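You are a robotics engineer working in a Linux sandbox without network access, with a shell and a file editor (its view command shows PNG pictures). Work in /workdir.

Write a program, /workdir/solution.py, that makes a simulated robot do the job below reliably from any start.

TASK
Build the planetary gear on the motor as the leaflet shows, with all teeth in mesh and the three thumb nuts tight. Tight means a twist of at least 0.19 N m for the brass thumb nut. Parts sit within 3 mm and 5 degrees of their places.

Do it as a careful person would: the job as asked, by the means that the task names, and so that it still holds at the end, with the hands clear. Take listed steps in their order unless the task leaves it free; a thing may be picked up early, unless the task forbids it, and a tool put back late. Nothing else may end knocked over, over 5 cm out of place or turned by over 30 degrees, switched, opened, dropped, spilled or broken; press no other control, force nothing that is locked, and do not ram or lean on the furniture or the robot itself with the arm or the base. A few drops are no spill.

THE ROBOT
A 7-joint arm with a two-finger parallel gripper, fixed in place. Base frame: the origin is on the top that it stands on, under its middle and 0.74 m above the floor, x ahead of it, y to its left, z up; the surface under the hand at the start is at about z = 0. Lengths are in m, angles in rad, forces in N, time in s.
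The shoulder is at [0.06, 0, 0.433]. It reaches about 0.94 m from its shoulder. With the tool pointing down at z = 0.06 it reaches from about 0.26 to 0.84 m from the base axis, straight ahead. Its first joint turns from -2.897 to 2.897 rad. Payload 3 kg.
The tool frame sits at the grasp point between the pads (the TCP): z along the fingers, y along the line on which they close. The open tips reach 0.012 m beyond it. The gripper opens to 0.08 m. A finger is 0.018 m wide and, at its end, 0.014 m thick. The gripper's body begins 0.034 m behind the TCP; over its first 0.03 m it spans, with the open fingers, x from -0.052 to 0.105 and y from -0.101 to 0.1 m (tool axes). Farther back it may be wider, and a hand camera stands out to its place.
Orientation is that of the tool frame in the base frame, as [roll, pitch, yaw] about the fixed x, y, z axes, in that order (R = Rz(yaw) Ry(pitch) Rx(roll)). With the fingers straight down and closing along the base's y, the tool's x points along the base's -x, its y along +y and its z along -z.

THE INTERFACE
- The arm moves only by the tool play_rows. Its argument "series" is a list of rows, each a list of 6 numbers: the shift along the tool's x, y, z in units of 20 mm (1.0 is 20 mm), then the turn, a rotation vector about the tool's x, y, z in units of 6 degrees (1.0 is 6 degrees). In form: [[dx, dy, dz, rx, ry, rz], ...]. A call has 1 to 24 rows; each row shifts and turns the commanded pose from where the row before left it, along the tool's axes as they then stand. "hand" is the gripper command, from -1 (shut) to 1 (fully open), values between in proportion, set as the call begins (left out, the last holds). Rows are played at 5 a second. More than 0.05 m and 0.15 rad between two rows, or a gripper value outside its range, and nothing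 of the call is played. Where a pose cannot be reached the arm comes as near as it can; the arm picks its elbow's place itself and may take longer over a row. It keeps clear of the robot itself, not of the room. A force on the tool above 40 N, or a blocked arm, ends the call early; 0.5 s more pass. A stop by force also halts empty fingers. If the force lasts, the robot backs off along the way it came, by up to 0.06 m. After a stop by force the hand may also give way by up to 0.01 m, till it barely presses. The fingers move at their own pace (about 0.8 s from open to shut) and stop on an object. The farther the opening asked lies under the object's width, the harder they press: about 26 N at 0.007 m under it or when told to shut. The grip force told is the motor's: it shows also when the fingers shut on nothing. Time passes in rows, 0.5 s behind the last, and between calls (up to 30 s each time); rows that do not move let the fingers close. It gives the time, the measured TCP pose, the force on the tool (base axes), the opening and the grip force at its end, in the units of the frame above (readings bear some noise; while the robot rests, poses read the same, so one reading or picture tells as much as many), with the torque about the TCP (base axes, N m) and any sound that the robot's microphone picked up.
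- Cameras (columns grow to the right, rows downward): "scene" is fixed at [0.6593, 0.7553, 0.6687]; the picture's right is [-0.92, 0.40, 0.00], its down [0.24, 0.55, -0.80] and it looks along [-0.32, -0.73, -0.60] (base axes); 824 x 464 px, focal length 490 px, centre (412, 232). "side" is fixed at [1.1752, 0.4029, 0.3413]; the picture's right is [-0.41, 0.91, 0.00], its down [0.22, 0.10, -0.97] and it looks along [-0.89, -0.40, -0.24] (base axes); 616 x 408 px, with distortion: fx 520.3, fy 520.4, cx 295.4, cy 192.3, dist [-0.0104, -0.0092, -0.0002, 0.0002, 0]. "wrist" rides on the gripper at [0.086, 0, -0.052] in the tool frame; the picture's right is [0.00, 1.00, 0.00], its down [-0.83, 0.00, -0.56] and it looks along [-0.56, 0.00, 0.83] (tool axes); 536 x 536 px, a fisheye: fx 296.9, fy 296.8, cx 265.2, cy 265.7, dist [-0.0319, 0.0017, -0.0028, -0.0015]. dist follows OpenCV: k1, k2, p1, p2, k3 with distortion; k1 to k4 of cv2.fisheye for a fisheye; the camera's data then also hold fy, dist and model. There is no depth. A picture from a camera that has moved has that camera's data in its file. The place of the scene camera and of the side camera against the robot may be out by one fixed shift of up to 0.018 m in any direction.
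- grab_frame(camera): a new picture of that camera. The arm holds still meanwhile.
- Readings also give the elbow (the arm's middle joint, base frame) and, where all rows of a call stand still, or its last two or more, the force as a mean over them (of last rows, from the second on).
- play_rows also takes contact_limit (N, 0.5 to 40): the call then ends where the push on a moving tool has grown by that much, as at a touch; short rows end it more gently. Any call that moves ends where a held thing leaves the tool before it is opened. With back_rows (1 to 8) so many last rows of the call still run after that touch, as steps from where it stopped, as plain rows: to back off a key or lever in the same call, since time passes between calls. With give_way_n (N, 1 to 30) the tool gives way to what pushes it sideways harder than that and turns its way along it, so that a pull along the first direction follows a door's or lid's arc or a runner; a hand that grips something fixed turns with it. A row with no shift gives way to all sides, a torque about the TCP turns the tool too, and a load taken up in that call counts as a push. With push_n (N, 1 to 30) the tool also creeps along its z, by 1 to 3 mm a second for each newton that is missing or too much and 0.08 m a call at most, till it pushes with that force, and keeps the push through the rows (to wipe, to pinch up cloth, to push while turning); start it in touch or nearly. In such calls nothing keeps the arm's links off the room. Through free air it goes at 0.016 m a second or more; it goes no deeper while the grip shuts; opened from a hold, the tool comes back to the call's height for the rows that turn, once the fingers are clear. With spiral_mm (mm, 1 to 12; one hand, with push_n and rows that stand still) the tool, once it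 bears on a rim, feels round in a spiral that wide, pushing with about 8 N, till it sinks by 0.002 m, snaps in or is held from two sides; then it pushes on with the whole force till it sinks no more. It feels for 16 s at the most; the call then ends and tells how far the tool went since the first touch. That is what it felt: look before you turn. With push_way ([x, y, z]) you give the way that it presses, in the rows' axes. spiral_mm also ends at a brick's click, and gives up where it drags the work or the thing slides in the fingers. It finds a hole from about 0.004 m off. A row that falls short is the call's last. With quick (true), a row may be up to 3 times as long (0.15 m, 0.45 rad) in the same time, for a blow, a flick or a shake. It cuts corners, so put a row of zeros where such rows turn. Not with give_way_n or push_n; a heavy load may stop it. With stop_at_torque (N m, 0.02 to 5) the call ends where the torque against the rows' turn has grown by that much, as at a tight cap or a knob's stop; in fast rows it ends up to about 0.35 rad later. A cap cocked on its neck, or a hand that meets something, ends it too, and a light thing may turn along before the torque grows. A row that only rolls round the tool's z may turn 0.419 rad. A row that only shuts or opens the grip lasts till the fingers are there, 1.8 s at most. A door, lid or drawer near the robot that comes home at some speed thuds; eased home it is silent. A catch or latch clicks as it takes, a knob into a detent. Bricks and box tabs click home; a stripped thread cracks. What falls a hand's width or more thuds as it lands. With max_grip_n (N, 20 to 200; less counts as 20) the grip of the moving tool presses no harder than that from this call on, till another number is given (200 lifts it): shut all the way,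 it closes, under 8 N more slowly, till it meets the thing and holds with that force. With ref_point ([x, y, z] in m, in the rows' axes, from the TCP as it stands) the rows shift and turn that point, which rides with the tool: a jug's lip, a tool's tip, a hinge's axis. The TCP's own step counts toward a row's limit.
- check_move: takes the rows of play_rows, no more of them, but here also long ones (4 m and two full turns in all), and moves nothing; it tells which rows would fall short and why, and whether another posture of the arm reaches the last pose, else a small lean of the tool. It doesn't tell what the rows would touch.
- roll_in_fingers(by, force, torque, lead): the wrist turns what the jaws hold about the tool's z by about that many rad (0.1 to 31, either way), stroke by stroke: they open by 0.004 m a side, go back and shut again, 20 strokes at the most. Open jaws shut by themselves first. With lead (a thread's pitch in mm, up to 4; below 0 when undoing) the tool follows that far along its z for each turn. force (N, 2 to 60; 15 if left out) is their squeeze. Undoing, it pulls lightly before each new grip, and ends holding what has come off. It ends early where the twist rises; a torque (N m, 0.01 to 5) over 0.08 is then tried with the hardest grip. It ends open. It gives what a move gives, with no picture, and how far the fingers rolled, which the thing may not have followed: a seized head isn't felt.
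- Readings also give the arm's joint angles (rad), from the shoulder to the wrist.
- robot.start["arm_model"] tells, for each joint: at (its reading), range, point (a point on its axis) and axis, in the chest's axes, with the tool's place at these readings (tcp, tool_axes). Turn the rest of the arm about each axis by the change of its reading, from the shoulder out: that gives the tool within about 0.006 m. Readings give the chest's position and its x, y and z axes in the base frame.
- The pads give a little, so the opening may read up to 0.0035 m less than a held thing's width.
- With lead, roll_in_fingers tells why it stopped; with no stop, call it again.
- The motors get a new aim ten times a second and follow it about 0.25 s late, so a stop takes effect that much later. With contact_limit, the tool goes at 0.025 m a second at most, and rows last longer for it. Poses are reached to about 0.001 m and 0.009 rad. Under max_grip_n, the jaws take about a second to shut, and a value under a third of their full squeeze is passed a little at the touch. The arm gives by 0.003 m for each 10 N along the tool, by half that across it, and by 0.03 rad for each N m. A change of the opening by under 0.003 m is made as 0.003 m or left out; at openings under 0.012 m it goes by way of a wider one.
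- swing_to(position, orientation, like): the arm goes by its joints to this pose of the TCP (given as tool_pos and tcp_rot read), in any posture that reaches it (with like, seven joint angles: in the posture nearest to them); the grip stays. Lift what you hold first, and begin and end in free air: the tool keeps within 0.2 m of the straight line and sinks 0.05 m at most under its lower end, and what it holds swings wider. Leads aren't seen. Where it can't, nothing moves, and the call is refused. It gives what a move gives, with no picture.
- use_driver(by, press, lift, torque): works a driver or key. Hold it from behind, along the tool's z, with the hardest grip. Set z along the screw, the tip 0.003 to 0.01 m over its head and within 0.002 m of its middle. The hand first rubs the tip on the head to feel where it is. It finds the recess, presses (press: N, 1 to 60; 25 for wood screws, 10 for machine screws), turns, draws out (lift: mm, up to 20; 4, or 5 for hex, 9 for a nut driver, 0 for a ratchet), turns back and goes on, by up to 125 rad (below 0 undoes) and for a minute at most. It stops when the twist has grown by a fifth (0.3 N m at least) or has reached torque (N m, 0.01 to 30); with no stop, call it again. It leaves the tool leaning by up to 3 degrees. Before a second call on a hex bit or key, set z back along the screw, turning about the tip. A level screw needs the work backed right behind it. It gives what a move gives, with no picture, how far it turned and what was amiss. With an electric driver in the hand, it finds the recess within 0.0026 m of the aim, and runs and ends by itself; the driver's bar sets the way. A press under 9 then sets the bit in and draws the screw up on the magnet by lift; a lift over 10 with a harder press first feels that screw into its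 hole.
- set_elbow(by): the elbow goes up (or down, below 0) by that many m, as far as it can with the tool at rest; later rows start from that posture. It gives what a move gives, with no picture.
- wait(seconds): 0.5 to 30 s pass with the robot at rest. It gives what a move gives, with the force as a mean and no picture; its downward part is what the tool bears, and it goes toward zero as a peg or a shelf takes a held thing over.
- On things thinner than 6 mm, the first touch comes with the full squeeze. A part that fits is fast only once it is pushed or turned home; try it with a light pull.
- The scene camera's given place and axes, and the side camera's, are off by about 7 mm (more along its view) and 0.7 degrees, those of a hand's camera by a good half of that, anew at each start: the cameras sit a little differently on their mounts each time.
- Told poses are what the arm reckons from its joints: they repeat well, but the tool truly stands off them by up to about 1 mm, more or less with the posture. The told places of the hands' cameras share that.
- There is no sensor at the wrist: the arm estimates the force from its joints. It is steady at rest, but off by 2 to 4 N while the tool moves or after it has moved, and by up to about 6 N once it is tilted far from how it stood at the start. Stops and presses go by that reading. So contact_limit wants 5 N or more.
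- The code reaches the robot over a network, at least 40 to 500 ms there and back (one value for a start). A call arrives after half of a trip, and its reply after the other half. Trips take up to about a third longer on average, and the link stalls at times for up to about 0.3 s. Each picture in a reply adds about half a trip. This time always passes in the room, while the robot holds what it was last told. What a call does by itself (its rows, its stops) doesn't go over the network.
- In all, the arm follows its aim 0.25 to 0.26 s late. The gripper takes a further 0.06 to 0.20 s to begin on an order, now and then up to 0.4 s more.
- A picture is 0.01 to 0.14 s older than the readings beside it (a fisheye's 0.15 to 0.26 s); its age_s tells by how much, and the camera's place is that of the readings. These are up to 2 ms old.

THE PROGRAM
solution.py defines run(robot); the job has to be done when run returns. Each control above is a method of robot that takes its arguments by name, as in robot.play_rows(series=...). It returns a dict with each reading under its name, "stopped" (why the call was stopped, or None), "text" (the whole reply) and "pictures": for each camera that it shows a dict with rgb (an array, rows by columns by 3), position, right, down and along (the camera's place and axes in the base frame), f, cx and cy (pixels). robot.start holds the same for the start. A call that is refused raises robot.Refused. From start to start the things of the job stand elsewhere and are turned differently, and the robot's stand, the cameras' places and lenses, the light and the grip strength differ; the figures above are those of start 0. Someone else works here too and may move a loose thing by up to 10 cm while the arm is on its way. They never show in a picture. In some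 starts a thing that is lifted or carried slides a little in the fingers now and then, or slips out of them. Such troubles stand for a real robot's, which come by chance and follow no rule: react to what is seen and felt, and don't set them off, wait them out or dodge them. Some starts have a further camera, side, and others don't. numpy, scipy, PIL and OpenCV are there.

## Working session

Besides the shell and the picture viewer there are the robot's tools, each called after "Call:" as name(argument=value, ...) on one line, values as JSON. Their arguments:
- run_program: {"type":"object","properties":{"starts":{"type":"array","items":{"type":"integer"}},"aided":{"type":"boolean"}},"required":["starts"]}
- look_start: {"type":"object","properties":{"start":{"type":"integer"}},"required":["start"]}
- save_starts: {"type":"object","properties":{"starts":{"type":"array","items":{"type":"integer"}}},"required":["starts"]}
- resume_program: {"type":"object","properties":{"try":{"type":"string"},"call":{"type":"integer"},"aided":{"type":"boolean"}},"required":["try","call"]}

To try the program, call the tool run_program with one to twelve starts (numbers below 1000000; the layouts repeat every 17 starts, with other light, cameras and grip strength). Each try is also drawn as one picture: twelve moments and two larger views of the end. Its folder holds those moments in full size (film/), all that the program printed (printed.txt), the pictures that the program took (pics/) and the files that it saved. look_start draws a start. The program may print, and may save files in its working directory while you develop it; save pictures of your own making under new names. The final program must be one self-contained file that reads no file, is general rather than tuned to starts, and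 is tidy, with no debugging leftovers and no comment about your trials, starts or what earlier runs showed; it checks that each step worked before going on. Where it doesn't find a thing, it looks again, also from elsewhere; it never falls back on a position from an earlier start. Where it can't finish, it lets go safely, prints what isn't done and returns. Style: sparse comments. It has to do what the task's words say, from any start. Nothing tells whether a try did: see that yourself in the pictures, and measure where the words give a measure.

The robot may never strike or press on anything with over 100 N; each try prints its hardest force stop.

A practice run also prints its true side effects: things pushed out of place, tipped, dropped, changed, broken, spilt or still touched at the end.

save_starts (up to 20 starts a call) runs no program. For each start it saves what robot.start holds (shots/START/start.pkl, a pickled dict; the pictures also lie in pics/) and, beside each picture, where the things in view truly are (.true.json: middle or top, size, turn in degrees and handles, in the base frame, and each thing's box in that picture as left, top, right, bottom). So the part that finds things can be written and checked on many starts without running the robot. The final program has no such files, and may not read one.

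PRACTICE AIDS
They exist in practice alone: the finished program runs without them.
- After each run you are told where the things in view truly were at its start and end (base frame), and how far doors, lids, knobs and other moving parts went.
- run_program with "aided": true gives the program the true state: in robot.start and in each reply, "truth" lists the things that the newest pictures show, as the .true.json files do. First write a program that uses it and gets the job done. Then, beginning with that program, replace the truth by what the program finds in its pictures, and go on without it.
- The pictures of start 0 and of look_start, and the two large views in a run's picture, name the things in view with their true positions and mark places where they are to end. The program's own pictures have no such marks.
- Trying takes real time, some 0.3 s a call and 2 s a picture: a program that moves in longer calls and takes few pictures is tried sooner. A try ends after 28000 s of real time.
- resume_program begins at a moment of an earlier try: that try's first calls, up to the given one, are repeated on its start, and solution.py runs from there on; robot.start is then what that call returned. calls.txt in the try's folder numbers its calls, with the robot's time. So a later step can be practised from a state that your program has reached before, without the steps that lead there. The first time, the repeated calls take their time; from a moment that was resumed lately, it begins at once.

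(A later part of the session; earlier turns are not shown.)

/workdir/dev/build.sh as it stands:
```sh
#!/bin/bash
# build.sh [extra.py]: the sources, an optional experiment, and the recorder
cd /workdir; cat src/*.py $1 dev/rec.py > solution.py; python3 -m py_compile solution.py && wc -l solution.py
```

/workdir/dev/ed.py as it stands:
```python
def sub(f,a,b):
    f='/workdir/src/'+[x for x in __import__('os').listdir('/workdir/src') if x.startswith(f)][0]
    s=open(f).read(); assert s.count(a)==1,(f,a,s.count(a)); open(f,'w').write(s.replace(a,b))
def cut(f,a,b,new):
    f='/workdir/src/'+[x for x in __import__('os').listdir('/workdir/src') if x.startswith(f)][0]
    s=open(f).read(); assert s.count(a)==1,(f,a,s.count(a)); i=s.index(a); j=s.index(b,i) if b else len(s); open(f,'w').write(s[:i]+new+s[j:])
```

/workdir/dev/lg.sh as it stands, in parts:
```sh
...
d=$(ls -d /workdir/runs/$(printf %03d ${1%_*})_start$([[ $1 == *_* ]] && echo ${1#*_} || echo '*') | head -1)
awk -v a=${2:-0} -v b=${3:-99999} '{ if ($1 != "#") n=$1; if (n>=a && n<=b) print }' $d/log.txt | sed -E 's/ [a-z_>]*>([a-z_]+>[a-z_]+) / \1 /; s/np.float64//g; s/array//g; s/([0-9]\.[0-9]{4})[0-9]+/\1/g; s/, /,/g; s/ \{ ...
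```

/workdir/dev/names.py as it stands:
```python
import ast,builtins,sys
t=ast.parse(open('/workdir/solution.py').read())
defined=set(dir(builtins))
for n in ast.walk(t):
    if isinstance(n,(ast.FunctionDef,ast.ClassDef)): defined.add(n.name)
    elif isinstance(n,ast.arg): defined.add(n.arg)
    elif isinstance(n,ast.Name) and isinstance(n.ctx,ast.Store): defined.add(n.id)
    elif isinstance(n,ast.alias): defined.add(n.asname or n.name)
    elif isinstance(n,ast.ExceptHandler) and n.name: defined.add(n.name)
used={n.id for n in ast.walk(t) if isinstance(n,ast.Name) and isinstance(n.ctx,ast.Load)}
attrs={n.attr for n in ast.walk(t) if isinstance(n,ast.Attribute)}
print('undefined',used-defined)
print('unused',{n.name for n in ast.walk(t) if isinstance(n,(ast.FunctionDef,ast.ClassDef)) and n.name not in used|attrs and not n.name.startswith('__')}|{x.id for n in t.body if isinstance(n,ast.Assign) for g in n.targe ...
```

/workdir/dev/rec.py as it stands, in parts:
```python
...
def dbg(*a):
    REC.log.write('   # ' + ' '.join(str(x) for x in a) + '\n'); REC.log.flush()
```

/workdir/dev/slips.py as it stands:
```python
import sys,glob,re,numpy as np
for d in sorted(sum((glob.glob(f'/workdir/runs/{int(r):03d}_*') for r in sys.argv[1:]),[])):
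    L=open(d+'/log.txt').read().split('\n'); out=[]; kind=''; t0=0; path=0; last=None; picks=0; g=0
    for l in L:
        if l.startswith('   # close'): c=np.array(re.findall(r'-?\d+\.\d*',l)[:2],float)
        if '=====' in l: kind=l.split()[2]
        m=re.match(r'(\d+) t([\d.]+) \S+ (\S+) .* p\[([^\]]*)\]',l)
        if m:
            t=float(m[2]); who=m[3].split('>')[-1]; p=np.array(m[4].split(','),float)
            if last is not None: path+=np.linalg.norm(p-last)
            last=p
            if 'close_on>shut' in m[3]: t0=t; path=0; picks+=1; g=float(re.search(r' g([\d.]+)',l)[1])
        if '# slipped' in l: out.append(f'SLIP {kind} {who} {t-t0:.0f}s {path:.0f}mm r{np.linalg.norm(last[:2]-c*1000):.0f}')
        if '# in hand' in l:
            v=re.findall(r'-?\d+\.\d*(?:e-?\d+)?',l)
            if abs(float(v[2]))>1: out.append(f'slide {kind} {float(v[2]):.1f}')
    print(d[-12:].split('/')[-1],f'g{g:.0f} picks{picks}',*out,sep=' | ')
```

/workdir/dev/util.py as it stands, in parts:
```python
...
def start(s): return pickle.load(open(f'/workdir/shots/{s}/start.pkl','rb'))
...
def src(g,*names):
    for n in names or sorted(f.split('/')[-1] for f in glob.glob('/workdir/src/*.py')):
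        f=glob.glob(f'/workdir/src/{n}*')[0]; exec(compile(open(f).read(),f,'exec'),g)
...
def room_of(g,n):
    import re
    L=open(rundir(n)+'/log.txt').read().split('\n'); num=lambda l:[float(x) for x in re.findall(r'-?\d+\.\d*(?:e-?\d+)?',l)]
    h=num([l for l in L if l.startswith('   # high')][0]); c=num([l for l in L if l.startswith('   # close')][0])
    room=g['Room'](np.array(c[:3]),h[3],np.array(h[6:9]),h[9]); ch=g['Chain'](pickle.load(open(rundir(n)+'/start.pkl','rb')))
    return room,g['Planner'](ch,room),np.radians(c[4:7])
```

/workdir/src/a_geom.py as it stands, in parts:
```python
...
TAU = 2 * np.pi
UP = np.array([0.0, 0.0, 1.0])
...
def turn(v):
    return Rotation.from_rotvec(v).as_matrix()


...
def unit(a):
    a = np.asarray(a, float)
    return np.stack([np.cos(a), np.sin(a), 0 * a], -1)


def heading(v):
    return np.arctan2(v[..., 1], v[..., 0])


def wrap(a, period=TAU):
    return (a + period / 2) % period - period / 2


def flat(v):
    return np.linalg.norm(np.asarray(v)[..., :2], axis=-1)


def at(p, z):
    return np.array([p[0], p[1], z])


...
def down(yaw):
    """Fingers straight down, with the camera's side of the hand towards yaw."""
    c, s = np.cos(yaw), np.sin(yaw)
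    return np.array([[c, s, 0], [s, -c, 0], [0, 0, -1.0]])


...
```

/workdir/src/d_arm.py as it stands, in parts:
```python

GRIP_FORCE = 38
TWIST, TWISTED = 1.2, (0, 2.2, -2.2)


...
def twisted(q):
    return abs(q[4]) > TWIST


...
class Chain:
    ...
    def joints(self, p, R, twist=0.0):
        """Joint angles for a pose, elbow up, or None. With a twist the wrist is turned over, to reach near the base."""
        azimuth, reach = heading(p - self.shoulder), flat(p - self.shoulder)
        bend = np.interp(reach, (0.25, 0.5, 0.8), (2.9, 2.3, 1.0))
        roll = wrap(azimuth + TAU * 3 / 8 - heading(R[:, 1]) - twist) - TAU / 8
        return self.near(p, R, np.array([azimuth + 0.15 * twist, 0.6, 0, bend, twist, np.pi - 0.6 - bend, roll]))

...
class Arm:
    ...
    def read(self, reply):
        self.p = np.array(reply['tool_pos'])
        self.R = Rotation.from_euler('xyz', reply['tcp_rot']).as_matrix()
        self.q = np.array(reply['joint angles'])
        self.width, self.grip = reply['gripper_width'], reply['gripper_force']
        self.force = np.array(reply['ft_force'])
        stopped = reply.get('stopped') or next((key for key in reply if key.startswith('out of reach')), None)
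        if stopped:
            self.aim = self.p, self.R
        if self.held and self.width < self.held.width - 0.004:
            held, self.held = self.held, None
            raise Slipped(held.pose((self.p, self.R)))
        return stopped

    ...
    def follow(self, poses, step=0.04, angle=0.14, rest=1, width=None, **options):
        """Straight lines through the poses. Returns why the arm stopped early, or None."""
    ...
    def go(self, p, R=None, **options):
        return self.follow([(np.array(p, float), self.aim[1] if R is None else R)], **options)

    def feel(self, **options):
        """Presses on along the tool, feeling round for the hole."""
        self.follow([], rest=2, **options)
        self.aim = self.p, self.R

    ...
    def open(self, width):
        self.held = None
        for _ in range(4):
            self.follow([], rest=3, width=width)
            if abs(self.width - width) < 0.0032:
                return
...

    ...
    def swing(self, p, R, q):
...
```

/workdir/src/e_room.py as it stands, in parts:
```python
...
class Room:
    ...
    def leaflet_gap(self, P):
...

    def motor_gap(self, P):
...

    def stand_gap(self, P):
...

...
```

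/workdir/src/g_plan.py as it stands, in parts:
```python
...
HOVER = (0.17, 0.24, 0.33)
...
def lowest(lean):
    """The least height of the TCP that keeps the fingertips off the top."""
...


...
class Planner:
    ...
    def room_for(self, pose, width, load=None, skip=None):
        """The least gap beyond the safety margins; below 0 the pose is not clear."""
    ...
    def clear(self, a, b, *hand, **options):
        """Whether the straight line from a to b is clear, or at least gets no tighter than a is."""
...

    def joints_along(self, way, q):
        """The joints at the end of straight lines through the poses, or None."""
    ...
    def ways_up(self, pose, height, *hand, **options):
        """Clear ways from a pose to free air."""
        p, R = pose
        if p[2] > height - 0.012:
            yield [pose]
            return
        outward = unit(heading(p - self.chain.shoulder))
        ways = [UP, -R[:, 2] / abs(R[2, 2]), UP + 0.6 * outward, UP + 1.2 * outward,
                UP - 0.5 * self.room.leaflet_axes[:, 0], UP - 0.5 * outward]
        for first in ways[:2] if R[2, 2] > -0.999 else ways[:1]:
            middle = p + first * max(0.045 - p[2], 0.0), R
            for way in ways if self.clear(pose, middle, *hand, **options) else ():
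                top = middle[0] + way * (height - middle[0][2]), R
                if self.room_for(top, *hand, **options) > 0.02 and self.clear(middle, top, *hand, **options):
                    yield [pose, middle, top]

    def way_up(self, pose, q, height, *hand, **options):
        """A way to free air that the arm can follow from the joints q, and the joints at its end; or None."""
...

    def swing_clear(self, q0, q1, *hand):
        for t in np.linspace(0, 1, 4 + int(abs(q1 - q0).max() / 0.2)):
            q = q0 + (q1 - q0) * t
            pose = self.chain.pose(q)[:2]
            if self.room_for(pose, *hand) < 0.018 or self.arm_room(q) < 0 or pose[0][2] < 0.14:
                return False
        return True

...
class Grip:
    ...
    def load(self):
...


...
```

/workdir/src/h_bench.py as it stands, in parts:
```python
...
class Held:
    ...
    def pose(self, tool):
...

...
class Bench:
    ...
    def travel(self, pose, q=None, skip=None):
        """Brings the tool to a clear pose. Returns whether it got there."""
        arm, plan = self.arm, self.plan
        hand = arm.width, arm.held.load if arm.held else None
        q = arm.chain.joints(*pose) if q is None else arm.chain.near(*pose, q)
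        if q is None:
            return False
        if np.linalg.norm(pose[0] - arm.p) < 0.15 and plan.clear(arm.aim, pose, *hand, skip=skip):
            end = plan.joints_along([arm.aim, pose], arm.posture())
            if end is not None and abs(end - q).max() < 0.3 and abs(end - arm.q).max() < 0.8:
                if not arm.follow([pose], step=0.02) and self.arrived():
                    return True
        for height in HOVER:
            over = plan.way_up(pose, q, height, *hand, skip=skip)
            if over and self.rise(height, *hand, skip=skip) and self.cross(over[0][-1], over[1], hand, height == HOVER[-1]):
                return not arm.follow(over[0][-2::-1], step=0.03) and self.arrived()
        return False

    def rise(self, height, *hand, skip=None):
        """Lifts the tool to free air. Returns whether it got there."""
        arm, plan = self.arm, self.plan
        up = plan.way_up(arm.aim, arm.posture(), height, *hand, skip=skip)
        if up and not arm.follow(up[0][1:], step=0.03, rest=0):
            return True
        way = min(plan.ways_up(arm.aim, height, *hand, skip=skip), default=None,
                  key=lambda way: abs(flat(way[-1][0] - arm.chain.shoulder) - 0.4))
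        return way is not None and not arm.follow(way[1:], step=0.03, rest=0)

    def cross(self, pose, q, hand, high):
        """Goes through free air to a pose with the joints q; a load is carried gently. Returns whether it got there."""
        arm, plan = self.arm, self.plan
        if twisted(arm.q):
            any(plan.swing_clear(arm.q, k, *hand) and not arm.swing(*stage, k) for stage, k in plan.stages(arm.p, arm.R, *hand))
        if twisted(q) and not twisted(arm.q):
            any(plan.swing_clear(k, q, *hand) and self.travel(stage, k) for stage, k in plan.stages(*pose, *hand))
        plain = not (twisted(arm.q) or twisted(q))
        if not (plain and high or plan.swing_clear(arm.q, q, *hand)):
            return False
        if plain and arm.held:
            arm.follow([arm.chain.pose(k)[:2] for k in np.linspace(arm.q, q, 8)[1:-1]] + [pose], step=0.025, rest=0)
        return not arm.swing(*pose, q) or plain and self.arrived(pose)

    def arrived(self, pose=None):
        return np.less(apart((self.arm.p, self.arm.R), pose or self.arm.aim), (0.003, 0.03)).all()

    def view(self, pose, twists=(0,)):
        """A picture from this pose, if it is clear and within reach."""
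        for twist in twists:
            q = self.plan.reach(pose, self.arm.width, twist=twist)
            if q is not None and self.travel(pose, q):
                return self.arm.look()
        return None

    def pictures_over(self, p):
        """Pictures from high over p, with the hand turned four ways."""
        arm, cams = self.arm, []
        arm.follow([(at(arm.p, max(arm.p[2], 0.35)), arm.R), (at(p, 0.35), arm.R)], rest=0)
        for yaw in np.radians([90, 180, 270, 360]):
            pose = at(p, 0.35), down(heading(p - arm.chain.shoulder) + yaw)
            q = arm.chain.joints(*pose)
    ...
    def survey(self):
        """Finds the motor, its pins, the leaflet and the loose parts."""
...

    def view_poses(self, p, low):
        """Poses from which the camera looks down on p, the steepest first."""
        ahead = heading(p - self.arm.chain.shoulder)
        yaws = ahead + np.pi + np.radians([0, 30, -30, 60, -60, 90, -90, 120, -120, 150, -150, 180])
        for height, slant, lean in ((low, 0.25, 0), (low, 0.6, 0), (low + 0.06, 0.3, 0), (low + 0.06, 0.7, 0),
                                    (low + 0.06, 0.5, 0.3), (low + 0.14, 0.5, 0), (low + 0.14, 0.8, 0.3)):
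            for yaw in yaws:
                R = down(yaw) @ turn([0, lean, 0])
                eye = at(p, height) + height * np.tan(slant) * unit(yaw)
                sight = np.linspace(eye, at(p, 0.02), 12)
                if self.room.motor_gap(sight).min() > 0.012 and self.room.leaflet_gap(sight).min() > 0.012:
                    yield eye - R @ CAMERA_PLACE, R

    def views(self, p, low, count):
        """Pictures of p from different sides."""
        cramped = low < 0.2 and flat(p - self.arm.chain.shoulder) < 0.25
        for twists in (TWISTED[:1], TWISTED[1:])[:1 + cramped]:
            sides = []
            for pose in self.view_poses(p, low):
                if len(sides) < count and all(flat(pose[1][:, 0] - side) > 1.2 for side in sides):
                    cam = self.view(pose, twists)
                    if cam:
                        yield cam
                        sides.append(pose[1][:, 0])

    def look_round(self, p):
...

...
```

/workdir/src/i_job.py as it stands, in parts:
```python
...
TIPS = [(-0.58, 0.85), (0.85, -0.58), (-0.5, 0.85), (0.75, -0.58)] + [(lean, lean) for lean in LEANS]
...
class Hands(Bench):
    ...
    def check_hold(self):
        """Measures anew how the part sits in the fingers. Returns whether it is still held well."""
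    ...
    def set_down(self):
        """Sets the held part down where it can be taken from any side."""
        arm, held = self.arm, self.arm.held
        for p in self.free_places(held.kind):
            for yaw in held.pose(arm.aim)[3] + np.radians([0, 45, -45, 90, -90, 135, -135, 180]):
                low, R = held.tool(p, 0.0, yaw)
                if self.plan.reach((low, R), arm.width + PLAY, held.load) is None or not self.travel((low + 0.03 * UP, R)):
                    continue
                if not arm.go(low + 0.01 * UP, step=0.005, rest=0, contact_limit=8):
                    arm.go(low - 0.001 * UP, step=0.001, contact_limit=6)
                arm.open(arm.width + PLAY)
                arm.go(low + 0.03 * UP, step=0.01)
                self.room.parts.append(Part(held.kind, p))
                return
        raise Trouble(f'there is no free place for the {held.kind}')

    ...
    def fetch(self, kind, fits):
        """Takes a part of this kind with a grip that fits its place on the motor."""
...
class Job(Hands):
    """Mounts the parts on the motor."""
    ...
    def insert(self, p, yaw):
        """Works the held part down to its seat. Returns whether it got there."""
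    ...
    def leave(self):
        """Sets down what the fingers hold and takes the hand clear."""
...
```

```bash
cd /workdir/dev; sed -i "s/    if '=====' in l: kind=l.split()\[2\]/    if '=====' in l: kind=(l.split()+[''])[2]/" slips.py; python3 slips.py 24 | cut -c1-230; grep "^   # \(high\|close\|new\)" ../runs/024_start108/log.txt | cut -c6-90 | awk 'NR<3 || NR>10' | head -14;  grep "^   # \(high\|close\)" ../runs/024_start102/log.txt ../runs/021_start0/log.txt | cut -c26-170; n=$(grep -n "===== planet 2" ../runs/024_start102/log.txt | cut -d: -f1); sed -n "$n,+75p" ../runs/024_start102/log.txt | grep -v REFUSED | sed -E 's/ [a-z_>]*>([a-z_]+>[a-z_]+) / \1 /; s/ F\[[^]]*\] T\[[^]]*\]//; s/, /,/g; s/ \{\}//' | cut -c1-250 | head -32
```

```text
024_start102 | g36 picks7 | slide sun -4.1 | slide sun 2.0
024_start103 | g31 picks16 | slide sun -4.9 | SLIP planet cross 7s 386mm r136
024_start104 | g34 picks17
024_start105 | g36 picks19 | SLIP bush take 2s 25mm r282 | SLIP planet bring 12s 423mm r69 | slide planet -2.4
024_start106 | g38 picks17 | SLIP planet cross 9s 511mm r314 | SLIP planet cross 8s 231mm r119 | slide planet -4.2 | slide planet -3.2 | slide ring -6.9
024_start107 | g27 picks15
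024_start108 | g21 picks14 | slide planet -4.0 | SLIP nut cross 114s 687mm r185 | SLIP nut cross 195s 3087mm r415 | SLIP nut tip_up 558s 11904mm r383
024_start109 | g32 picks16
024_start110 | g33 picks17 | SLIP bush cross 7s 211mm r156 | slide sun -4.7 | SLIP planet cross 7s 237mm r122 | SLIP nut take 2s 30mm r118
024_start111 | g35 picks13 | SLIP bush cross 7s 296mm r250
024_start112 | g35 picks12
024_start113 | g25 picks13
high [0.371  0.2651 0.    ] 0.7853981633974483 0.0 leaflet 0.795656681060791 [0.2604 
close 7 [0.3711 0.2651 0.    ] 44.999575456195984 [134.9902 254.9902  14.9902] [ 0.00
new ring [0.2417 0.1379] 18
new bush [0.4807 0.5862] 14
new planet [0.7625 0.3503] 9
new retainer [ 0.2807 -0.0635] 6
new nut [ 0.3825 -0.1703] 8
new nut [ 0.3691 -0.1504] 25
new nut [ 0.4061 -0.1249] 25
txt:   # high [0.407  0.0172 0.    ] 0.7853981633974483 0.0 leaflet 0.8277237415313721 [ 0.5627 -0.1446  0.    ] 5.550147021341968
txt:   # close 7 [0.4069 0.0177 0.    ] 45.105001802935135 [314.9944  74.9944 194.9944] [ 0.0024  0.0015  0.0025 -0.0016  0.0049  0.0009] 0.75302
t:   # high [0.4065 0.0174 0.    ] 0.7846268614997377 0.7076023391812866 leaflet 0.7970405220985413 [ 0.5596 -0.1473  0.    ] 5.550147021341968
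t:   # close 7 [0.4067 0.0176 0.    ] 45.10136227182125 [315.0847  75.0847 195.0847] [ 0.0007 -0.0034 -0.0013  0.0004  0.0013 -0.0033] 0.76219266
   # ===== planet 2
323 t624.1 play_ view>travel n4 p[406.9,17.4,149.7] r[3.14,0.002,-2.306] w0.0405 g0.1  
324 PIC mount>read_phases>view>look
   # phases {'sun': [np.float64(0.05954114158492624)],'planet': [np.float64(-0.06887899301003403),np.float64(-0.052979337357528744)]}
325 t627.6 play_ travel>rise n2 p[406.3,17.4,168.5] r[3.14,0.002,-2.304] w0.0405 g0.0  
326 t629.7 swing mount>fetch>inspect>views>view>travel>cross><genexpr>>travel>cross>swing n0 p[384.1,198.2,279.9] r[3.141,-0.004,-2.594] w0.0405 g0.1  
327 t630.6 play_ mount>fetch>inspect>views>view>travel>cross><genexpr>>travel n1 p[384.1,197.9,279.7] r[3.141,-0.003,-2.592] w0.0405 g0.1  
329 t633.8 play_ mount>fetch>inspect>views>view>travel>cross><genexpr>>travel n5 p[411.7,143.9,279.7] r[-3.14,0.0,-3.117] w0.0405 g0.0  
331 t636.1 play_ mount>fetch>inspect>views>view>travel>cross><genexpr>>travel n2 p[411.5,144.0,279.6] r[-3.14,0.0,-3.115] w0.0405 g0.3  
333 t638.9 play_ mount>fetch>inspect>views>view>travel>cross><genexpr>>travel n5 p[429.2,91.5,280.2] r[3.14,-0.003,2.641] w0.0405 g0.1  
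334 t643.6 swing cross>swing n0 p[219.6,39.5,169.8] r[3.138,0.003,2.642] w0.0405 g0.0  
335 t645.1 play_ view>travel n6 p[219.3,39.4,142.0] r[3.136,0.003,2.642] w0.0405 g0.0  {'out of reach,approached as far as the arm can': "row 2 (row 2: the arm would meet the robot's body; short by 0.026 m and 0.0 rad)"}
336 t647.2 play_ travel>rise n2 p[219.7,40.0,170.1] r[-3.14,-0.004,2.642] w0.0405 g0.0  
337 t651.8 swing mount>fetch>inspect>views>view>travel>cross><genexpr>>swing n0 p[429.1,92.1,280.3] r[-3.14,-0.003,2.644] w0.0405 g0.1  
338 t653.0 play_ mount>fetch>inspect>views>view>travel>cross><genexpr>>travel n2 p[429.0,92.1,280.1] r[-3.14,-0.003,2.644] w0.0405 g0.0  
339 t658.9 swing cross>swing n0 p[219.7,39.6,170.2] r[3.14,0.0,2.641] w0.0405 g0.0  
340 t660.3 play_ view>travel n6 p[219.6,39.8,140.9] r[-3.138,0.002,2.643] w0.0405 g0.1  {'out of reach,approached as far as the arm can': "row 2 (row 2: the arm would meet the robot's body; short by 0.025 m and 0.0 rad)"}
341 t661.7 play_ view>travel n6 p[219.6,39.9,141.0] r[-3.14,0.0,2.643] w0.0405 g0.0  {'out of reach,approached as far as the arm can': "row 1 (row 1: the arm would meet the robot's body; short by 0.019 m and 0.105 rad)"}
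342 t663.4 play_ travel>rise n2 p[219.9,39.9,169.8] r[3.141,0.0,2.639] w0.0405 g0.1  
343 t669.4 swing mount>fetch>inspect>views>view>travel>cross><genexpr>>swing n0 p[429.0,92.3,280.2] r[3.14,-0.004,2.637] w0.0405 g0.1  
344 t671.6 play_ mount>fetch>inspect>views>view>travel>cross><genexpr>>travel n7 p[389.6,189.2,279.9] r[3.141,0.002,-3.115] w0.0405 g0.0  
345 t677.4 swing cross>swing n0 p[232.8,99.0,170.7] r[-3.138,0.003,-3.116] w0.0405 g0.1  
346 t678.5 play_ view>travel n7 p[221.3,92.1,146.4] r[3.141,0.004,-3.116] w0.0405 g0.1  {'out of reach,approached as far as the arm can': "row 2 (row 2: the arm would meet the robot's body; short by 0.023 m and 0.0 rad)"}
347 t679.8 play_ travel>rise n2 p[220.6,92.4,170.9] r[3.138,0.002,-3.116] w0.0405 g0.0  
348 t685.5 swing mount>fetch>inspect>views>view>travel>cross><genexpr>>swing n0 p[389.8,189.6,280.5] r[3.14,0.0,-3.119] w0.0405 g0.1  
349 t687.3 play_ mount>fetch>inspect>views>view>travel>cross><genexpr>>travel n5 p[385.0,198.4,280.2] r[3.139,-0.002,-2.593] w0.0405 g0.1  
351 t689.7 play_ mount>fetch>inspect>views>view>travel>cross><genexpr>>travel n5 p[362.2,230.5,279.9] r[-3.141,-0.002,-2.072] w0.0405 g0.1  
353 t692.8 swing mount>fetch>inspect>views>view>travel>cross><genexpr>>travel>cross>swing n0 p[402.6,163.9,279.6] r[-3.14,-0.004,-3.117] w0.0405 g0.1  
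354 t693.7 play_ mount>fetch>inspect>views>view>travel>cross><genexpr>>travel n1 p[402.6,164.0,279.7] r[-3.14,-0.003,-3.116] w0.0405 g0.2  
356 t695.5 play_ mount>fetch>inspect>views>view>travel>cross><genexpr>>travel n2 p[402.6,164.0,279.7] r[-3.14,-0.003,-3.116] w0.0405 g0.1  
358 t699.6 swing mount>fetch>inspect>views>view>travel>cross><genexpr>>travel>cross>swing n0 p[340.7,256.1,279.9] r[-3.138,0.003,-1.548] w0.0405 g0.0  
359 t700.5 play_ mount>fetch>inspect>views>view>travel>cross><genexpr>>travel n1 p[340.8,256.0,279.9] r[-3.138,0.003,-1.55] w0.0405 g0.1  
```

```bash
cd /workdir/dev; f() { sed -E 's/ [a-z_><]*>([a-z_]+>[a-z_]+) / \1 /; s/ F\[[^]]*\] T\[[^]]*\]//; s/, /,/g; s/ \{\}//; s/out of reach,approached as far as the arm can//; s/ w0.*g[0-9.]* //' | cut -c1-170; }; n=$(grep -n "# grip " ../runs/024_start102/log.txt | sed -n 7p | cut -d: -f1); sed -n "$((n-5)),+12p" ../runs/024_start102/log.txt | f; grep "# grip " ../runs/024_start102/log.txt | sed -n '7,$p' | cut -c11-32 | tr '\n' ' '; echo; echo 21_0; n=$(grep -n "===== planet 2" ../runs/021_start0/log.txt | cut -d: -f1); sed -n "$n,+62p" ../runs/021_start0/log.txt | grep -A14 -B4 "# grip " | head -24 | f
```

```text
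287 t551.5 swing cross>swing n0 p[220.7,37.6,170.0] r[3.14,-0.005,-0.492] 
288 t553.3 play_ view>travel n4 p[221.0,37.7,123.2] r[-3.14,-0.002,-0.492] 
289 PIC mount>fetch>inspect>views>view>look
   # collar None 0.0
   # inspect planet [0.1671 0.0664] [ 0.1694  0.067   0.018   0.5038  0.     -0.    ] 1.0
   # grip (0.85,0,-5) False 0.0 [ 0.4657  0.7375  0.      2.7296  0.3324  0.5364 -0.1393]
290 t556.1 play_ take>open n3 {'hand': 0.14000000000000012} p[221.0,37.7,123.2] r[-3.14,-0.002,-0.492] 
291 t558.0 play_ travel>rise n3 p[220.8,37.4,170.6] r[3.141,0.0,-0.489] 
292 t564.2 swing mount>fetch>take>travel>cross><genexpr>>swing n0 p[430.2,85.8,279.7] r[3.138,-0.002,-0.487] 
293 t568.4 swing cross>swing n0 p[172.4,67.7,170.1] r[3.14,-0.852,-2.901] 
294 t569.9 play_ take>travel n7 p[172.8,68.1,82.2] r[3.138,-0.852,-2.899] {'': "row 4 (row 4: the arm would meet the robot's body; short by 0.012 m and 0.0 rad)"}
295 t571.6 play_ travel>rise n4 p[171.9,68.0,170.6] r[3.138,-0.847,-2.897] 
296 t575.7 swing cross>swing n0 p[13.2,-326.9,169.8] r[-3.141,-0.002,1.43] 
(0.85, 0, -5) False 0. (0, 0, 2) True 0.0 [-1 (-0.5, 2.2, 0) False 0 (-0.5, -2.2, 0) False  (0.5, 2.2, -5) False 0 (-0.58, 2.2, 0) False  (-0.58, -2.2, 0) False (0.6, 2.2, 5) False 0. (0.6, -2.2, 5) False 0 (0.85, 0, -5) False 0. (-0.5, 2.2, 0) False 0 (-0.5, -2.2, 0) False  (0.5, 2.2, -5) False 0 (-0.58, 2.2, 0) False  (-0.58, -2.2, 0) False (0.6, 2.2, 5) False 0. (0.6, -2.2, 5) False 0 
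21_0
345 t672.0 swing cross>swing n0 p[12.3,-326.0,170.1] r[3.14,0.002,1.422] 
346 t673.9 play_ view>travel n6 p[12.2,-326.0,62.8] r[3.14,0.002,1.424] 
347 PIC mount>fetch>inspect>views>view>look
   # inspect planet [ 0.0208 -0.2698] [ 0.0233 -0.2668  0.018   0.4686 -0.     -0.    ] 0.9924528301886792
   # grip (0,0,2) True 0.0 [-1.7074  0.7545  0.      2.8441  0.0003 -0.4569  0.18  ]
348 t676.6 play_ take>open n3 {'hand': 0.14000000000000012} p[12.2,-326.0,62.8] r[3.14,0.002,1.424] 
349 t678.6 play_ take>travel n5 p[23.6,-266.4,45.5] r[3.14,0.002,1.255] 
350 PIC mount>fetch>take>look
   # before [ 0.0234 -0.2669  0.018   0.4685 -0.     -0.    ] 0.9773584905660377
351 t681.8 play_ fetch>take n9 {'contact_limit': 8} p[23.4,-266.6,19.3] r[3.14,0.002,1.257] 
352 t683.5 play_ close_on>shut n3 {'max_grip_n': 38,'hand': -1.0} p[23.4,-266.6,19.3] r[3.14,0.002,1.257] 
353 PIC mount>fetch>take>close_on>look
   # gripped [ 0.0234 -0.2668  0.018   0.9895 -0.      0.    ] 0.944 0.0328
354 t685.6 play_ fetch>take n4 p[23.3,-266.5,45.5] r[3.14,0.002,1.257] 
355 t688.3 play_ travel>rise n6 p[13.0,-341.2,170.8] r[3.138,0.0,1.257] 
356 t693.9 play_ travel>cross n24 p[345.6,-160.3,171.7] r[3.14,-0.003,-2.007] 
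357 t698.3 play_ travel>cross n18 p[351.7,117.8,171.0] r[3.14,0.002,0.265] 
358 t701.3 swing cross>swing n0 p[351.7,117.7,169.5] r[3.142,0.0,0.267] 
359 t702.9 play_ bring>travel n4 p[337.2,112.4,143.4] r[3.14,0.0,0.267] 
--
377 t734.3 swing cross>swing n0 p[472.8,243.0,169.8] r[-3.136,0.0,-2.609] 
378 t735.9 play_ view>travel n4 p[472.9,242.8,117.3] r[-3.138,0.002,-2.608] 
379 PIC mount>fetch>inspect>views>view>look
   # inspect ring [0.4355 0.2211] [ 0.4355  0.219   0.018   0.1586 -0.      0.    ] 0.9092331768388107
```

```bash
cd /workdir/dev; f() { sed -E 's/ [a-z_><]*>([a-z_]+>[a-z_]+) / \1 /; s/ F\[[^]]*\] T\[[^]]*\]//; s/, /,/g; s/ \{\}//; s/out of reach,approached as far as the arm can//; s/ w0.*g[0-9.]* //' | cut -c1-170; }; n=$(grep -n "# grip (0.85" ../runs/021_start0/log.txt | head -1 | cut -d: -f1); sed -n "$n,+11p" ../runs/021_start0/log.txt | f; echo; grep -A14 "# grip (.*2.2" ../runs/024_start102/log.txt | head -105 | grep "# grip\|arm would\|at its end\|REFUSED" | f | sed -E 's/^[0-9]+ //' | uniq -c | head -30; python3 - <<'E'
import pickle
d=pickle.load(open('/workdir/runs/024_start102/start.pkl','rb')); print(d['arm_model']); print([k for k in d])
E
```

```text
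   # grip (0.85,0,-5) False 0.0 [ 0.4668  0.7386  0.      2.729   0.3324  0.5358 -0.1391]
295 t579.0 play_ take>open n3 {'hand': 0.14000000000000012} p[339.9,-23.8,179.8] r[3.14,-0.302,-0.487] 
296 t581.0 play_ travel>rise n5 p[411.7,-28.9,240.0] r[3.138,-0.3,-0.485] 
297 t585.6 swing cross>swing n0 p[387.9,121.3,239.7] r[-3.14,-0.85,-2.902] 
298 t588.8 play_ take>travel n12 p[172.3,67.5,45.7] r[-3.14,-0.852,-2.902] 
299 PIC mount>fetch>take>look
   # before [ 0.1696  0.067   0.018   0.5026  0.     -0.    ] 0.9849056603773585
300 t591.9 play_ fetch>take n9 {'contact_limit': 8} p[172.8,67.9,19.0] r[-3.14,-0.852,-2.902] 
301 t593.4 play_ close_on>shut n3 {'max_grip_n': 38,'hand': -1.0} p[172.8,67.9,19.0] r[-3.14,-0.85,-2.902] 
302 PIC mount>fetch>take>close_on>look
   # gripped [ 0.1698  0.0673  0.018   3.1209  0.     -0.    ] 1.0 0.0324
303 t595.5 play_ fetch>take n4 p[172.3,67.7,44.9] r[-3.14,-0.852,-2.902] 

      1    # grip (0,0,-2) True 0.0 [-0.2455  0.7212  0.      2.4891  0.0007 -0.0686 -2.3406]
      1    # gripped [ 0.4619 -0.1008  0.019   5.236  -0.     -0.    ] 0.9824561403508771 0.0108
      1    # grip (-0.5,2.2,0) False 0.003 [ 0.2355  0.9509  0.2105  2.4255  2.8087 -0.2894  0.5059]
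      4 swing_to cross>swing REFUSED it found no way there; nothing moved
      1    # grip (-0.5,-2.2,0) False 0.003 [ 0.4043  0.9413 -0.1054  2.4367 -2.7036 -0.294  -0.3734]
      4 swing_to cross>swing REFUSED it found no way there; nothing moved
      1    # grip (0.5,2.2,-5) False 0.003 [ 0.2345  0.9509  0.2102  2.4262  2.8088 -0.2886 -2.6356]
      1 swing_to cross>swing REFUSED it found no way there; nothing moved
      1    # grip (-0.58,2.2,0) False 0.003 [-0.2135  1.022   0.3397  2.4131  2.7902 -0.3141  0.7019]
      3 swing_to cross>swing REFUSED it found no way there; nothing moved
      1 t1432.2 play_ view>travel n6 p[220.0,39.2,139.7] r[-3.138,-0.002,2.639] {'': "row 2 (row 2: the arm would meet the robot's body; short by 0.024 m and 0.0 rad)"}
      1    # grip (-0.58,-2.2,0) False 0.003 [ 0.0245  0.9866 -0.0594  2.4492 -2.5211 -0.3325 -0.3896]
      4 swing_to cross>swing REFUSED it found no way there; nothing moved
      1    # grip (0.6,2.2,5) False 0.003 [-0.2298  1.0375  0.3484  2.3992  2.7819 -0.3386 -2.4413]
      2 swing_to cross>swing REFUSED it found no way there; nothing moved
{'at': [-1.21946, -0.14364, -0.00297, 2.66843, -0.00087, 0.61662, -1.22225], 'range': [[-2.86234, 2.86234], [-1.72788, 1.72788], [-2.86234, 2.86234], [0.10472, 3.03687], [-2.86234, 2.86234], [-0.57596, 3.12414], [-3.64774, 2.07694]], 'point': [[0.06, 0.0, 0.0], [0.06, 0.0, 0.0], [0.0444, 0.0425, 0.3128], [0.0723, -0.0343, 0.3246], [0.1712, -0.3063, 0.0591], [0.1712, -0.3063, 0.0591], [0.2014, -0.389, -0.0479]], 'axis': [[0.0, 0.0, 1.0], [0.9389, 0.3442, 0.0], [-0.0493, 0.1344, 0.9897], [0.9399, 0.3415, 0.0004], [0.1979, -0.5436, -0.8157], [0.9396, 0.3422, -0.0001], [0.0, -0.0003, -1.0]], 'slides': [False, False, False, False, False, False, False], 'tcp': [0.2014, -0.389,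 -0.1479], 'tool_axes': [[-1.0, -0.0006, 0.0], [-0.0006, 1.0, -0.0003], [0.0, -0.0003, -1.0]]}
['stopped', 'text', 't', 'tool_pos', 'tcp_rot', 'ft_force', 'torque', 'gripper_width', 'gripper_force', 'joint angles', 'elbow', 'chest position', 'chest axes', 'truth', 'pictures', 'arm_model']
```

```bash
cd /workdir/dev; f() { sed -E 's/ [a-z_><]*>([a-z_]+>[a-z_]+) / \1 /; s/ F\[[^]]*\] T\[[^]]*\]//; s/, /,/g; s/ \{\}//; s/out of reach,approached as far as the arm can//; s/ w0.*g[0-9.]* //; s/^[0-9]+ (t[0-9.]+ )?//' | cut -c1-170; }; n=$(grep -n "===== nut 2" ../runs/024_start108/log.txt | cut -d: -f1); sed -n "$n,+105p" ../runs/024_start108/log.txt | grep -v "PIC\|collar\|>open\|views\|# inspect" | f | uniq -c | head -52; echo 21_40; n=$(grep -n "# grip (.*2.2" ../runs/021_start40/log.txt | head -1 | cut -d: -f1); sed -n "$n,+20p" ../runs/021_start40/log.txt | grep -v "PIC\|>open" | f
```

```text
      1    # ===== nut 2
      1    # grip (-0.4,-2.2,0) False 0.0 [ 0.3492  0.9005  0.1237  2.4437 -2.1783 -0.1924 -0.2761]
      1 play_ travel>rise n6 p[275.4,263.4,170.0] r[-3.138,0.005,-3.121] 
      1 swing cross>swing n0 p[245.5,331.4,279.6] r[-3.14,0.4,-0.26] 
      1 play_ mount>fetch>take>travel>cross><genexpr>>travel n1 p[245.6,331.3,279.5] r[-3.14,0.4,-0.262] 
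      1 swing cross>swing n0 p[179.3,212.7,170.3] r[3.14,0.404,-0.267] 
      1 play_ take>travel n7 p[178.9,212.5,45.2] r[3.14,0.398,-0.262] 
      1    # before [ 0.1773  0.2131  0.014  -0.     -0.     -0.    ] 0.9637681159420289
      1 play_ fetch>take n10 {'contact_limit': 8} p[178.8,212.4,42.0] r[3.142,0.398,-0.262] {'': "row 3 (row 3: the arm would meet the robot's body; short by 0.004 m and 0.0 rad)
      1 play_ fetch>take n2 p[178.7,213.3,45.0] r[3.142,0.398,-0.262] 
      1    # grip (-0.5,2.2,0) False 0.0 [ 0.1414  1.0348  0.5318  2.2786  2.766  -0.2944  1.1627]
      1 play_ travel>rise n6 p[274.9,264.5,170.5] r[-3.138,0.002,-3.119] 
      1    # grip (-0.5,-2.2,0) False 0.0 [ 0.4034  0.9513  0.0614  2.3676 -2.2275 -0.3411 -0.2279]
      1 play_ travel>rise n6 p[275.3,264.4,170.6] r[-3.138,0.002,-3.117] 
      1 swing cross>swing n0 p[246.4,331.3,280.1] r[3.138,0.501,-0.264] 
      1 play_ mount>fetch>take>travel>cross><genexpr>>travel n1 p[246.4,331.3,280.1] r[3.138,0.501,-0.264] 
      1 swing cross>swing n0 p[179.3,211.9,170.0] r[-3.14,0.503,-0.263] 
      1 play_ take>travel n7 p[179.1,212.7,44.7] r[-3.14,0.503,-0.263] 
      1    # before [ 0.1772  0.2131  0.014  -0.      0.     -0.    ] 0.9927536231884058
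      1 play_ fetch>take n10 {'contact_limit': 8} p[179.4,211.9,17.0] r[-3.14,0.503,-0.263] 
      1 play_ close_on>shut n3 {'max_grip_n': 38,'hand': -1.0} p[179.3,211.9,16.9] r[-3.14,0.503,-0.263] 
      1    # gripped [ 0.1751  0.2131  0.014   6.0214 -0.     -0.    ] 0.9428571428571428 0.0239
      1 play_ fetch>take n4 p[179.7,212.2,44.7] r[-3.14,0.503,-0.263] 
      1 play_ travel>rise n6 p[179.2,212.4,169.9] r[-3.14,0.503,-0.263] 
      9 swing_to mount>fetch>set_down>travel>cross><genexpr>>swing REFUSED it found no way there; nothing moved
      1 play_ travel>rise n5 p[189.0,230.3,186.4] r[-3.135,0.494,-0.263] {'': 'row 3 (row 3: joint 5,6 at its end (1 is at the shoulder); short by 0.029 m and 0.0 rad)'}
      1 play_ travel>rise n9 p[189.4,232.5,187.3] r[-3.135,0.494,-0.262] {'': 'row 2 (row 2: joint 5,6 at its end (1 is at the shoulder); short by 0.025 m and 0.0 rad)'}
      9 swing_to mount>fetch>set_down>travel>cross><genexpr>>swing REFUSED it found no way there; nothing moved
      1 play_ travel>rise n4 p[189.7,234.7,189.2] r[-3.135,0.494,-0.262] {'': 'row 2 (row 2: joint 5,6 at its end (1 is at the shoulder); short by 0.025 m and 0.0 rad)'}
      1 play_ travel>rise n9 p[189.9,236.9,190.0] r[-3.129,0.487,-0.26] {'': 'row 2 (row 2: joint 5,6 at its end (1 is at the shoulder); short by 0.025 m and 0.0 rad)'}
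      9 swing_to mount>fetch>set_down>travel>cross><genexpr>>swing REFUSED it found no way there; nothing moved
      1 swing_to cross>swing REFUSED it found no way there; nothing moved
      1 play_ travel>rise n4 p[190.6,239.8,192.5] r[-3.121,0.491,-0.265] {'': 'row 2 (row 2: joint 5,6 at its end (1 is at the shoulder); short by 0.023 m and 0.0 rad)'}
      1 play_ travel>rise n9 p[191.6,242.4,193.7] r[-3.115,0.483,-0.262] {'': 'row 2 (row 2: joint 5,6 at its end (1 is at the shoulder); short by 0.024 m and 0.0 rad)'}
      9 swing_to mount>fetch>set_down>travel>cross><genexpr>>swing REFUSED it found no way there; nothing moved
      1 swing_to cross>swing REFUSED it found no way there; nothing moved
      1 play_ travel>rise n4 p[192.6,245.5,196.4] r[-3.11,0.477,-0.26] {'': 'row 2 (row 2: joint 5,6 at its end (1 is at the shoulder); short by 0.021 m and 0.0 rad)'}
      1 play_ travel>rise n8 p[192.9,247.6,197.1] r[-3.11,0.477,-0.26] {'': 'row 2 (row 2: joint 5,6 at its end (1 is at the shoulder); short by 0.027 m and 0.0 rad)'}
      9 swing_to mount>fetch>set_down>travel>cross><genexpr>>swing REFUSED it found no way there; nothing moved
      1 swing_to cross>swing REFUSED it found no way there; nothing moved
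      1 play_ travel>rise n4 p[193.2,250.7,198.6] r[-3.103,0.475,-0.261] {'': 'row 2 (row 2: joint 5,6 at its end (1 is at the shoulder); short by 0.019 m and 0.0 rad)'}
      1 play_ travel>rise n7 p[193.3,252.3,201.4] r[-3.098,0.466,-0.262] {'': 'row 2 (row 2: joint 5,6 at its end (1 is at the shoulder); short by 0.023 m and 0.0 rad)'}
      1 swing_to mount>fetch>set_down>travel>cross><genexpr>>swing REFUSED it found no way there; nothing moved
21_40
   # grip (-0.4,2.2,0) False 0.0 [ 0.2817  0.9437  0.4611  2.3322  2.8056 -0.197   1.2155]
play_ travel>rise n6 p[274.5,264.1,170.3] r[3.142,0.001,-3.117] 
swing cross>swing n0 p[503.5,487.5,169.6] r[3.141,0.0,-2.313] 
play_ view>travel n6 p[503.7,487.3,62.5] r[-3.141,0.0,-2.315] 
   # inspect nut [0.4654 0.4452] [ 0.4651  0.4446  0.014  -0.     -0.      0.    ] 0.8333333333333334
   # grip (0,0,-4) True 0.0 [0.8316 0.9353 0.     1.8531 0.0001 0.353  0.0461]
play_ take>travel n5 p[465.2,444.8,45.2] r[-3.141,0.002,-2.359] 
   # before [ 0.465   0.4447  0.014  -0.     -0.      0.    ] 0.9347826086956522
play_ fetch>take n10 {'contact_limit': 8} p[465.3,444.8,15.5] r[3.141,0.002,-2.358] 
play_ close_on>shut n3 {'max_grip_n': 38,'hand': -1.0} p[465.3,444.8,15.5] r[3.141,0.002,-2.358] 
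   # gripped [ 0.4653  0.4448  0.014   3.927  -0.      0.    ] 0.7924528301886793 0.0241
play_ fetch>take n4 p[465.2,444.8,44.5] r[3.141,0.002,-2.358] 
play_ travel>rise n6 p[464.6,444.6,169.6] r[3.141,0.002,-2.358] 
play_ travel>cross n7 p[423.2,365.2,170.1] r[-3.141,-0.002,-1.586] 
swing cross>swing n0 p[423.2,365.5,169.6] r[3.14,-0.003,-1.578] 
play_ bring>travel n4 p[422.9,365.3,139.3] r[3.14,-0.003,-1.578] 
```

```bash
cd /workdir/dev; f() { sed -E 's/ [a-z_><]*>([a-z_]+>[a-z_]+) / \1 /; s/ F\[[^]]*\] T\[[^]]*\]//; s/, /,/g; s/ \{\}//; s/out of reach,approached as far as the arm can//; s/ w0.*g[0-9.]* //; s/^[0-9]+ (t[0-9.]+ )?//' | cut -c1-150; }; for r in 021_start40 024_start105 021_start37 021_start38; do echo $r; grep -A16 "# grip ([^)]*2.2," ../runs/$r/log.txt | grep -A5 "# gripped" | grep -v "PIC\|>open\|gripped\|fetch>take\|^--" | f | tail -4;  grep "# grip ([^)]*2.2," ../runs/$r/log.txt | cut -c10-100 | tail -2; done; echo; n=$(grep -n "# slipped" ../runs/024_start108/log.txt | head -1 | cut -d: -f1); sed -n "$((n-9)),${n}p" ../runs/024_start108/log.txt | f | uniq -c
```

```text
021_start40
play_ travel>rise n6 p[178.7,212.5,171.9] r[-3.142,-0.402,2.878] 
play_ travel>rise n5 p[196.8,244.6,201.3] r[3.141,-0.4,2.878] {'': 'row 3 (row 3: joint 5,6 at its end (1 is at the shoulder); short by 0.008 m and 0.
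swing cross>swing n0 p[432.9,64.8,239.7] r[3.14,-0.403,2.882] 
play_ set_down>travel n9 p[432.5,65.1,48.4] r[3.14,-0.403,2.882] 
 (0.4, 2.2, 5) False 0.003 [ 0.2778  0.9438  0.4765  2.3385  2.7504 -0.1964 -1.8626]
 (0.4, -2.2, 5) False 0.003 [ 0.3478  0.9015  0.1271  2.4398 -2.1966 -0.1921 -3.3977]
024_start105
021_start37
021_start38
play_ travel>rise n6 p[340.6,246.5,170.9] r[-3.14,0.148,2.618] 
swing_to cross>swing REFUSED it found no way there; nothing moved
play_ travel>cross n18 p[414.0,46.9,168.5] r[3.129,0.136,0.888] {'': 'row 13 (row 13: joint 5,6 at its end (1 is at the shoulder); short by 0.009 m an
swing_to cross>swing REFUSED it found no way there; nothing moved
 (-0.15, 2.2, 4) False 0.0 [ 1.0156  0.8423 -0.0405  2.173   2.345  -0.1678 -0.8402]

      7 swing_to mount>fetch>set_down>travel>cross><genexpr>>swing REFUSED it found no way there; nothing moved
      1 swing mount>fetch>set_down>travel>cross><genexpr>>swing n0 p[419.6,253.2,360.5] r[-3.037,0.44,2.739] 
      1 play_ travel>cross n24 p[455.9,101.2,274.5] r[2.838,-0.082,-1.388]left the tool; the commanded pose is now the measured one {'heard': 'thud'}
      1    # slipped [ 0.4542  0.103   0.2699 -1.2168 -0.5859  0.1601]
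```

```bash
cd /workdir/dev; cat > t8.py <<'E'
import sys,time; sys.path.insert(0,'/workdir/dev')
from util import *
g={'dbg':lambda *a:None}; src(g); globals().update({k:v for k,v in g.items() if k[0]!='_' and k not in('dbg',)})
room,plan,_=room_of(g,'24_108')
for p0,yaw in (((0.412,-0.129),2.36),((0.45,0.36),2.36)):
  for lean,end in TIPS[:4]:
    R = down(yaw + np.pi * (lean > end)) @ turn([0, lean, 0])
    p = at(at(p0,0) + 0.0045 * unit(yaw) - 0.004 * R[:, 2], max(lowest(lean), 0.0155))
    q=plan.chain.joints(p,R)
    print(lean,end,round(plan.room_for((p,R),0.037),4),q, q is not None and plan.way_up((p,R),q,0.17,0.037) is not None)
print(plan.chain.low,plan.chain.high)
E
python3 t8.py
```

```text
-0.58 0.85 0.0 None False
0.85 -0.58 0.0032 None False
-0.5 0.85 0.0088 None False
0.75 -0.58 0.0105 None False
-0.58 0.85 -0.0369 None False
0.85 -0.58 -0.0279 [ 0.9608  0.9413  0.      1.8781 -1.1508  0.9454 -0.395 ] True
-0.5 0.85 -0.0392 None False
0.75 -0.58 -0.0314 [ 0.9227  0.9093  0.      1.9152 -1.1355  0.8404 -0.4275] True
[-2.8123 -1.6779 -2.8123  0.1547 -2.8123 -0.526  -3.3977] [2.8123 1.6779 2.8123 2.9869 2.8123 3.0741 1.8269]
```

```bash
cd /workdir/dev; cat > /tmp/e.py <<'E'
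from ed import *
sub('d',"TWIST, TWISTED = 1.2,","TWIST, TWISTED = 1.7,")
cut('g',"        ways = [UP, -R[:, 2] / abs","    def swing_clear","""        ways = [UP, -R[:, 2] / abs(R[2, 2])]
        firsts = ways[:1 + (R[2, 2] > -0.999)]
        ways = firsts + [UP + 0.6 * outward, UP + 1.2 * outward, UP - 0.5 * self.room.leaflet_axes[:, 0], UP - 0.5 * outward]
        if flat(p - self.chain.shoulder) < 0.24:
            ways.sort(key=lambda way: -way @ outward)
        for first in firsts:
            middle = p + first * max(0.045 - p[2], 0.0), R
            for way in ways if self.clear(pose, middle, *hand, **options) else ():
                top = middle[0] + way * (height - middle[0][2]), R
                if self.room_for(top, *hand, **options) > 0.02 and self.clear(middle, top, *hand, **options):
                    yield [pose, middle, top]

    def exits(self, pose, q, height, *hand, **options):
        \"\"\"The ways to free air that the arm can follow from the joints q, each with the joints at its end.\"\"\"
        for way in self.ways_up(pose, height, *hand, **options):
            end = self.joints_along(way, q)
            if end is not None:
                yield way, end

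    def way_up(self, *where, **options):
        return next(self.exits(*where, **options), None)

""")
cut('h',"        for height in HOVER:\n            over = plan.way_up","    def rise(","""        misses = 0
        for height in HOVER:
            for way, end in itertools.islice(plan.exits(pose, q, height, *hand, skip=skip), 2):
                if not (self.rise(height, *hand, skip=skip) and self.cross(way[-1], end, hand, height == HOVER[-1])):
                    break
                stopped = arm.follow(way[-2::-1], step=0.03)
                misses += 1
                if not (stopped or '').startswith(SHORT) or misses == 3:
                    return not stopped and self.arrived()
        return False

""")
sub('d',"key.startswith('out of reach')","key.startswith(SHORT)")
sub('d',"GRIP_FORCE = 38\n","GRIP_FORCE = 38\nSHORT = 'out of reach'\n")
cut('h',"        if twisted(arm.q):\n","    def arrived(","""        if twisted(arm.q):
            self.untwist(hand)
        if twisted(q) and not twisted(arm.q):
            any(plan.swing_clear(k, q, *hand) and self.travel(stage, k) for stage, k in plan.stages(*pose, *hand))
        plain = not (twisted(arm.q) or twisted(q))
        if not (plain and high or plan.swing_clear(arm.q, q, *hand)):
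            return False
        if plain and arm.held:
            arm.glide(q)
        return not arm.swing(*pose, q) or plain and self.arrived(pose)

    def untwist(self, hand):
        \"\"\"Swings the arm back into its plain posture, if need be after turning it to where it has more room.\"\"\"
        arm, plan, room = self.arm, self.plan, self.room

        def space(q):
            p = at(arm.chain.shoulder + 0.33 * unit(heading(arm.chain.pose(q)[0] - arm.chain.shoulder)), 0.12)
            return min(room.motor_gap(p), room.leaflet_gap(p), room.stand_gap(p))

        turned = [arm.q + a * np.eye(7)[0] for a in np.arange(-1.8, 1.9, 0.3) if abs(arm.q[0] + a) < 2]
        for q in [arm.q][:not arm.held] + sorted(turned, key=space, reverse=True)[:5]:
            if plan.swing_clear(arm.q, q, *hand):
                arm.glide(q)
                stages = (stage for stage in plan.stages(arm.p, arm.R, *hand) if plan.swing_clear(arm.q, stage[1], *hand))
                if any(not arm.swing(*pose, k) for pose, k in itertools.islice(stages, 8)):
                    return

""")
sub('d',"""    def feel(self""","""    def glide(self, q):
        \"\"\"Follows the arc that the tool takes when the joints go evenly to q.\"\"\"
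        return self.follow([self.chain.pose(k)[:2] for k in np.linspace(self.q, q, 8)[1:]], step=0.025, rest=0)

    def feel(self""")
sub('h',"    def view_poses(self, p, low):","    def view_poses(self, p, low, side):")
sub('h',"yaws = ahead + np.pi + np.radians([0, 30,","yaws = ahead + side + np.radians([0, 30,")
sub('h',"for twists in (TWISTED[:1], TWISTED[1:])[:1 + cramped]:","for twists, side in [(TWISTED[:1], np.pi), (TWISTED[1:], 0.0)][:1 + cramped]:")
sub('h',"            sides = []\n            for pose in self.view_poses(p, low):","            taken = []\n            for pose in self.view_poses(p, low, side):")
sub('h',"if len(sides) < count and all(flat(pose[1][:, 0] - side) > 1.2 for side in sides):","if len(taken) < count and all(flat(pose[1][:, 0] - x) > 1.2 for x in taken):")
sub('h',"sides.append(pose[1][:, 0])","taken.append(pose[1][:, 0])")
sub('i',"""            for yaw in held.pose(arm.aim)[3] + np.radians([0, 45, -45, 90, -90, 135, -135, 180]):
""","""            across = wrap(heading(p - arm.chain.shoulder) + TAU / 4 - heading(arm.aim[1][:, 1]), np.pi)
            for yaw in held.pose(arm.aim)[3] + across + np.radians([0, 180, 45, -45, 135, -135, 90, -90]):
""")
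E
PYTHONPATH=. python3 /tmp/e.py && python3 names.py; python3 t8.py | head -4; cat > e6.py <<'E'


def run(robot):
    job = Job(robot); job.survey(); arm = job.arm
    first = job.search
    for n in range(3):
        part = min((s for s in job.room.parts if s.tries < 5), key=lambda s: flat(s.p - arm.chain.shoulder))
        dbg('=====', part.kind, n)
        job.search = lambda kind: min((s for s in job.room.parts if s.kind == kind), key=lambda s: (s is not part, flat(s.p - arm.p)))
        try:
            job.fetch(part.kind, lambda grip: True)
            dbg('FETCHED', job.check_hold())
            job.set_down(); job.room.parts[-1].tries = 9
        except (Slipped, Trouble) as e:
            dbg('slipped', repr(e)); arm.go(at(arm.p, arm.p[2] + 0.03)); job.look_round(at(arm.p, 0))
    job.leave()
E
./build.sh dev/e6.py
```

```text
undefined set()
unused set()
-0.58 0.85 0.0 None False
0.85 -0.58 0.0032 None False
-0.5 0.85 0.0088 None False
0.75 -0.58 0.0105 None False
1711 solution.py
```

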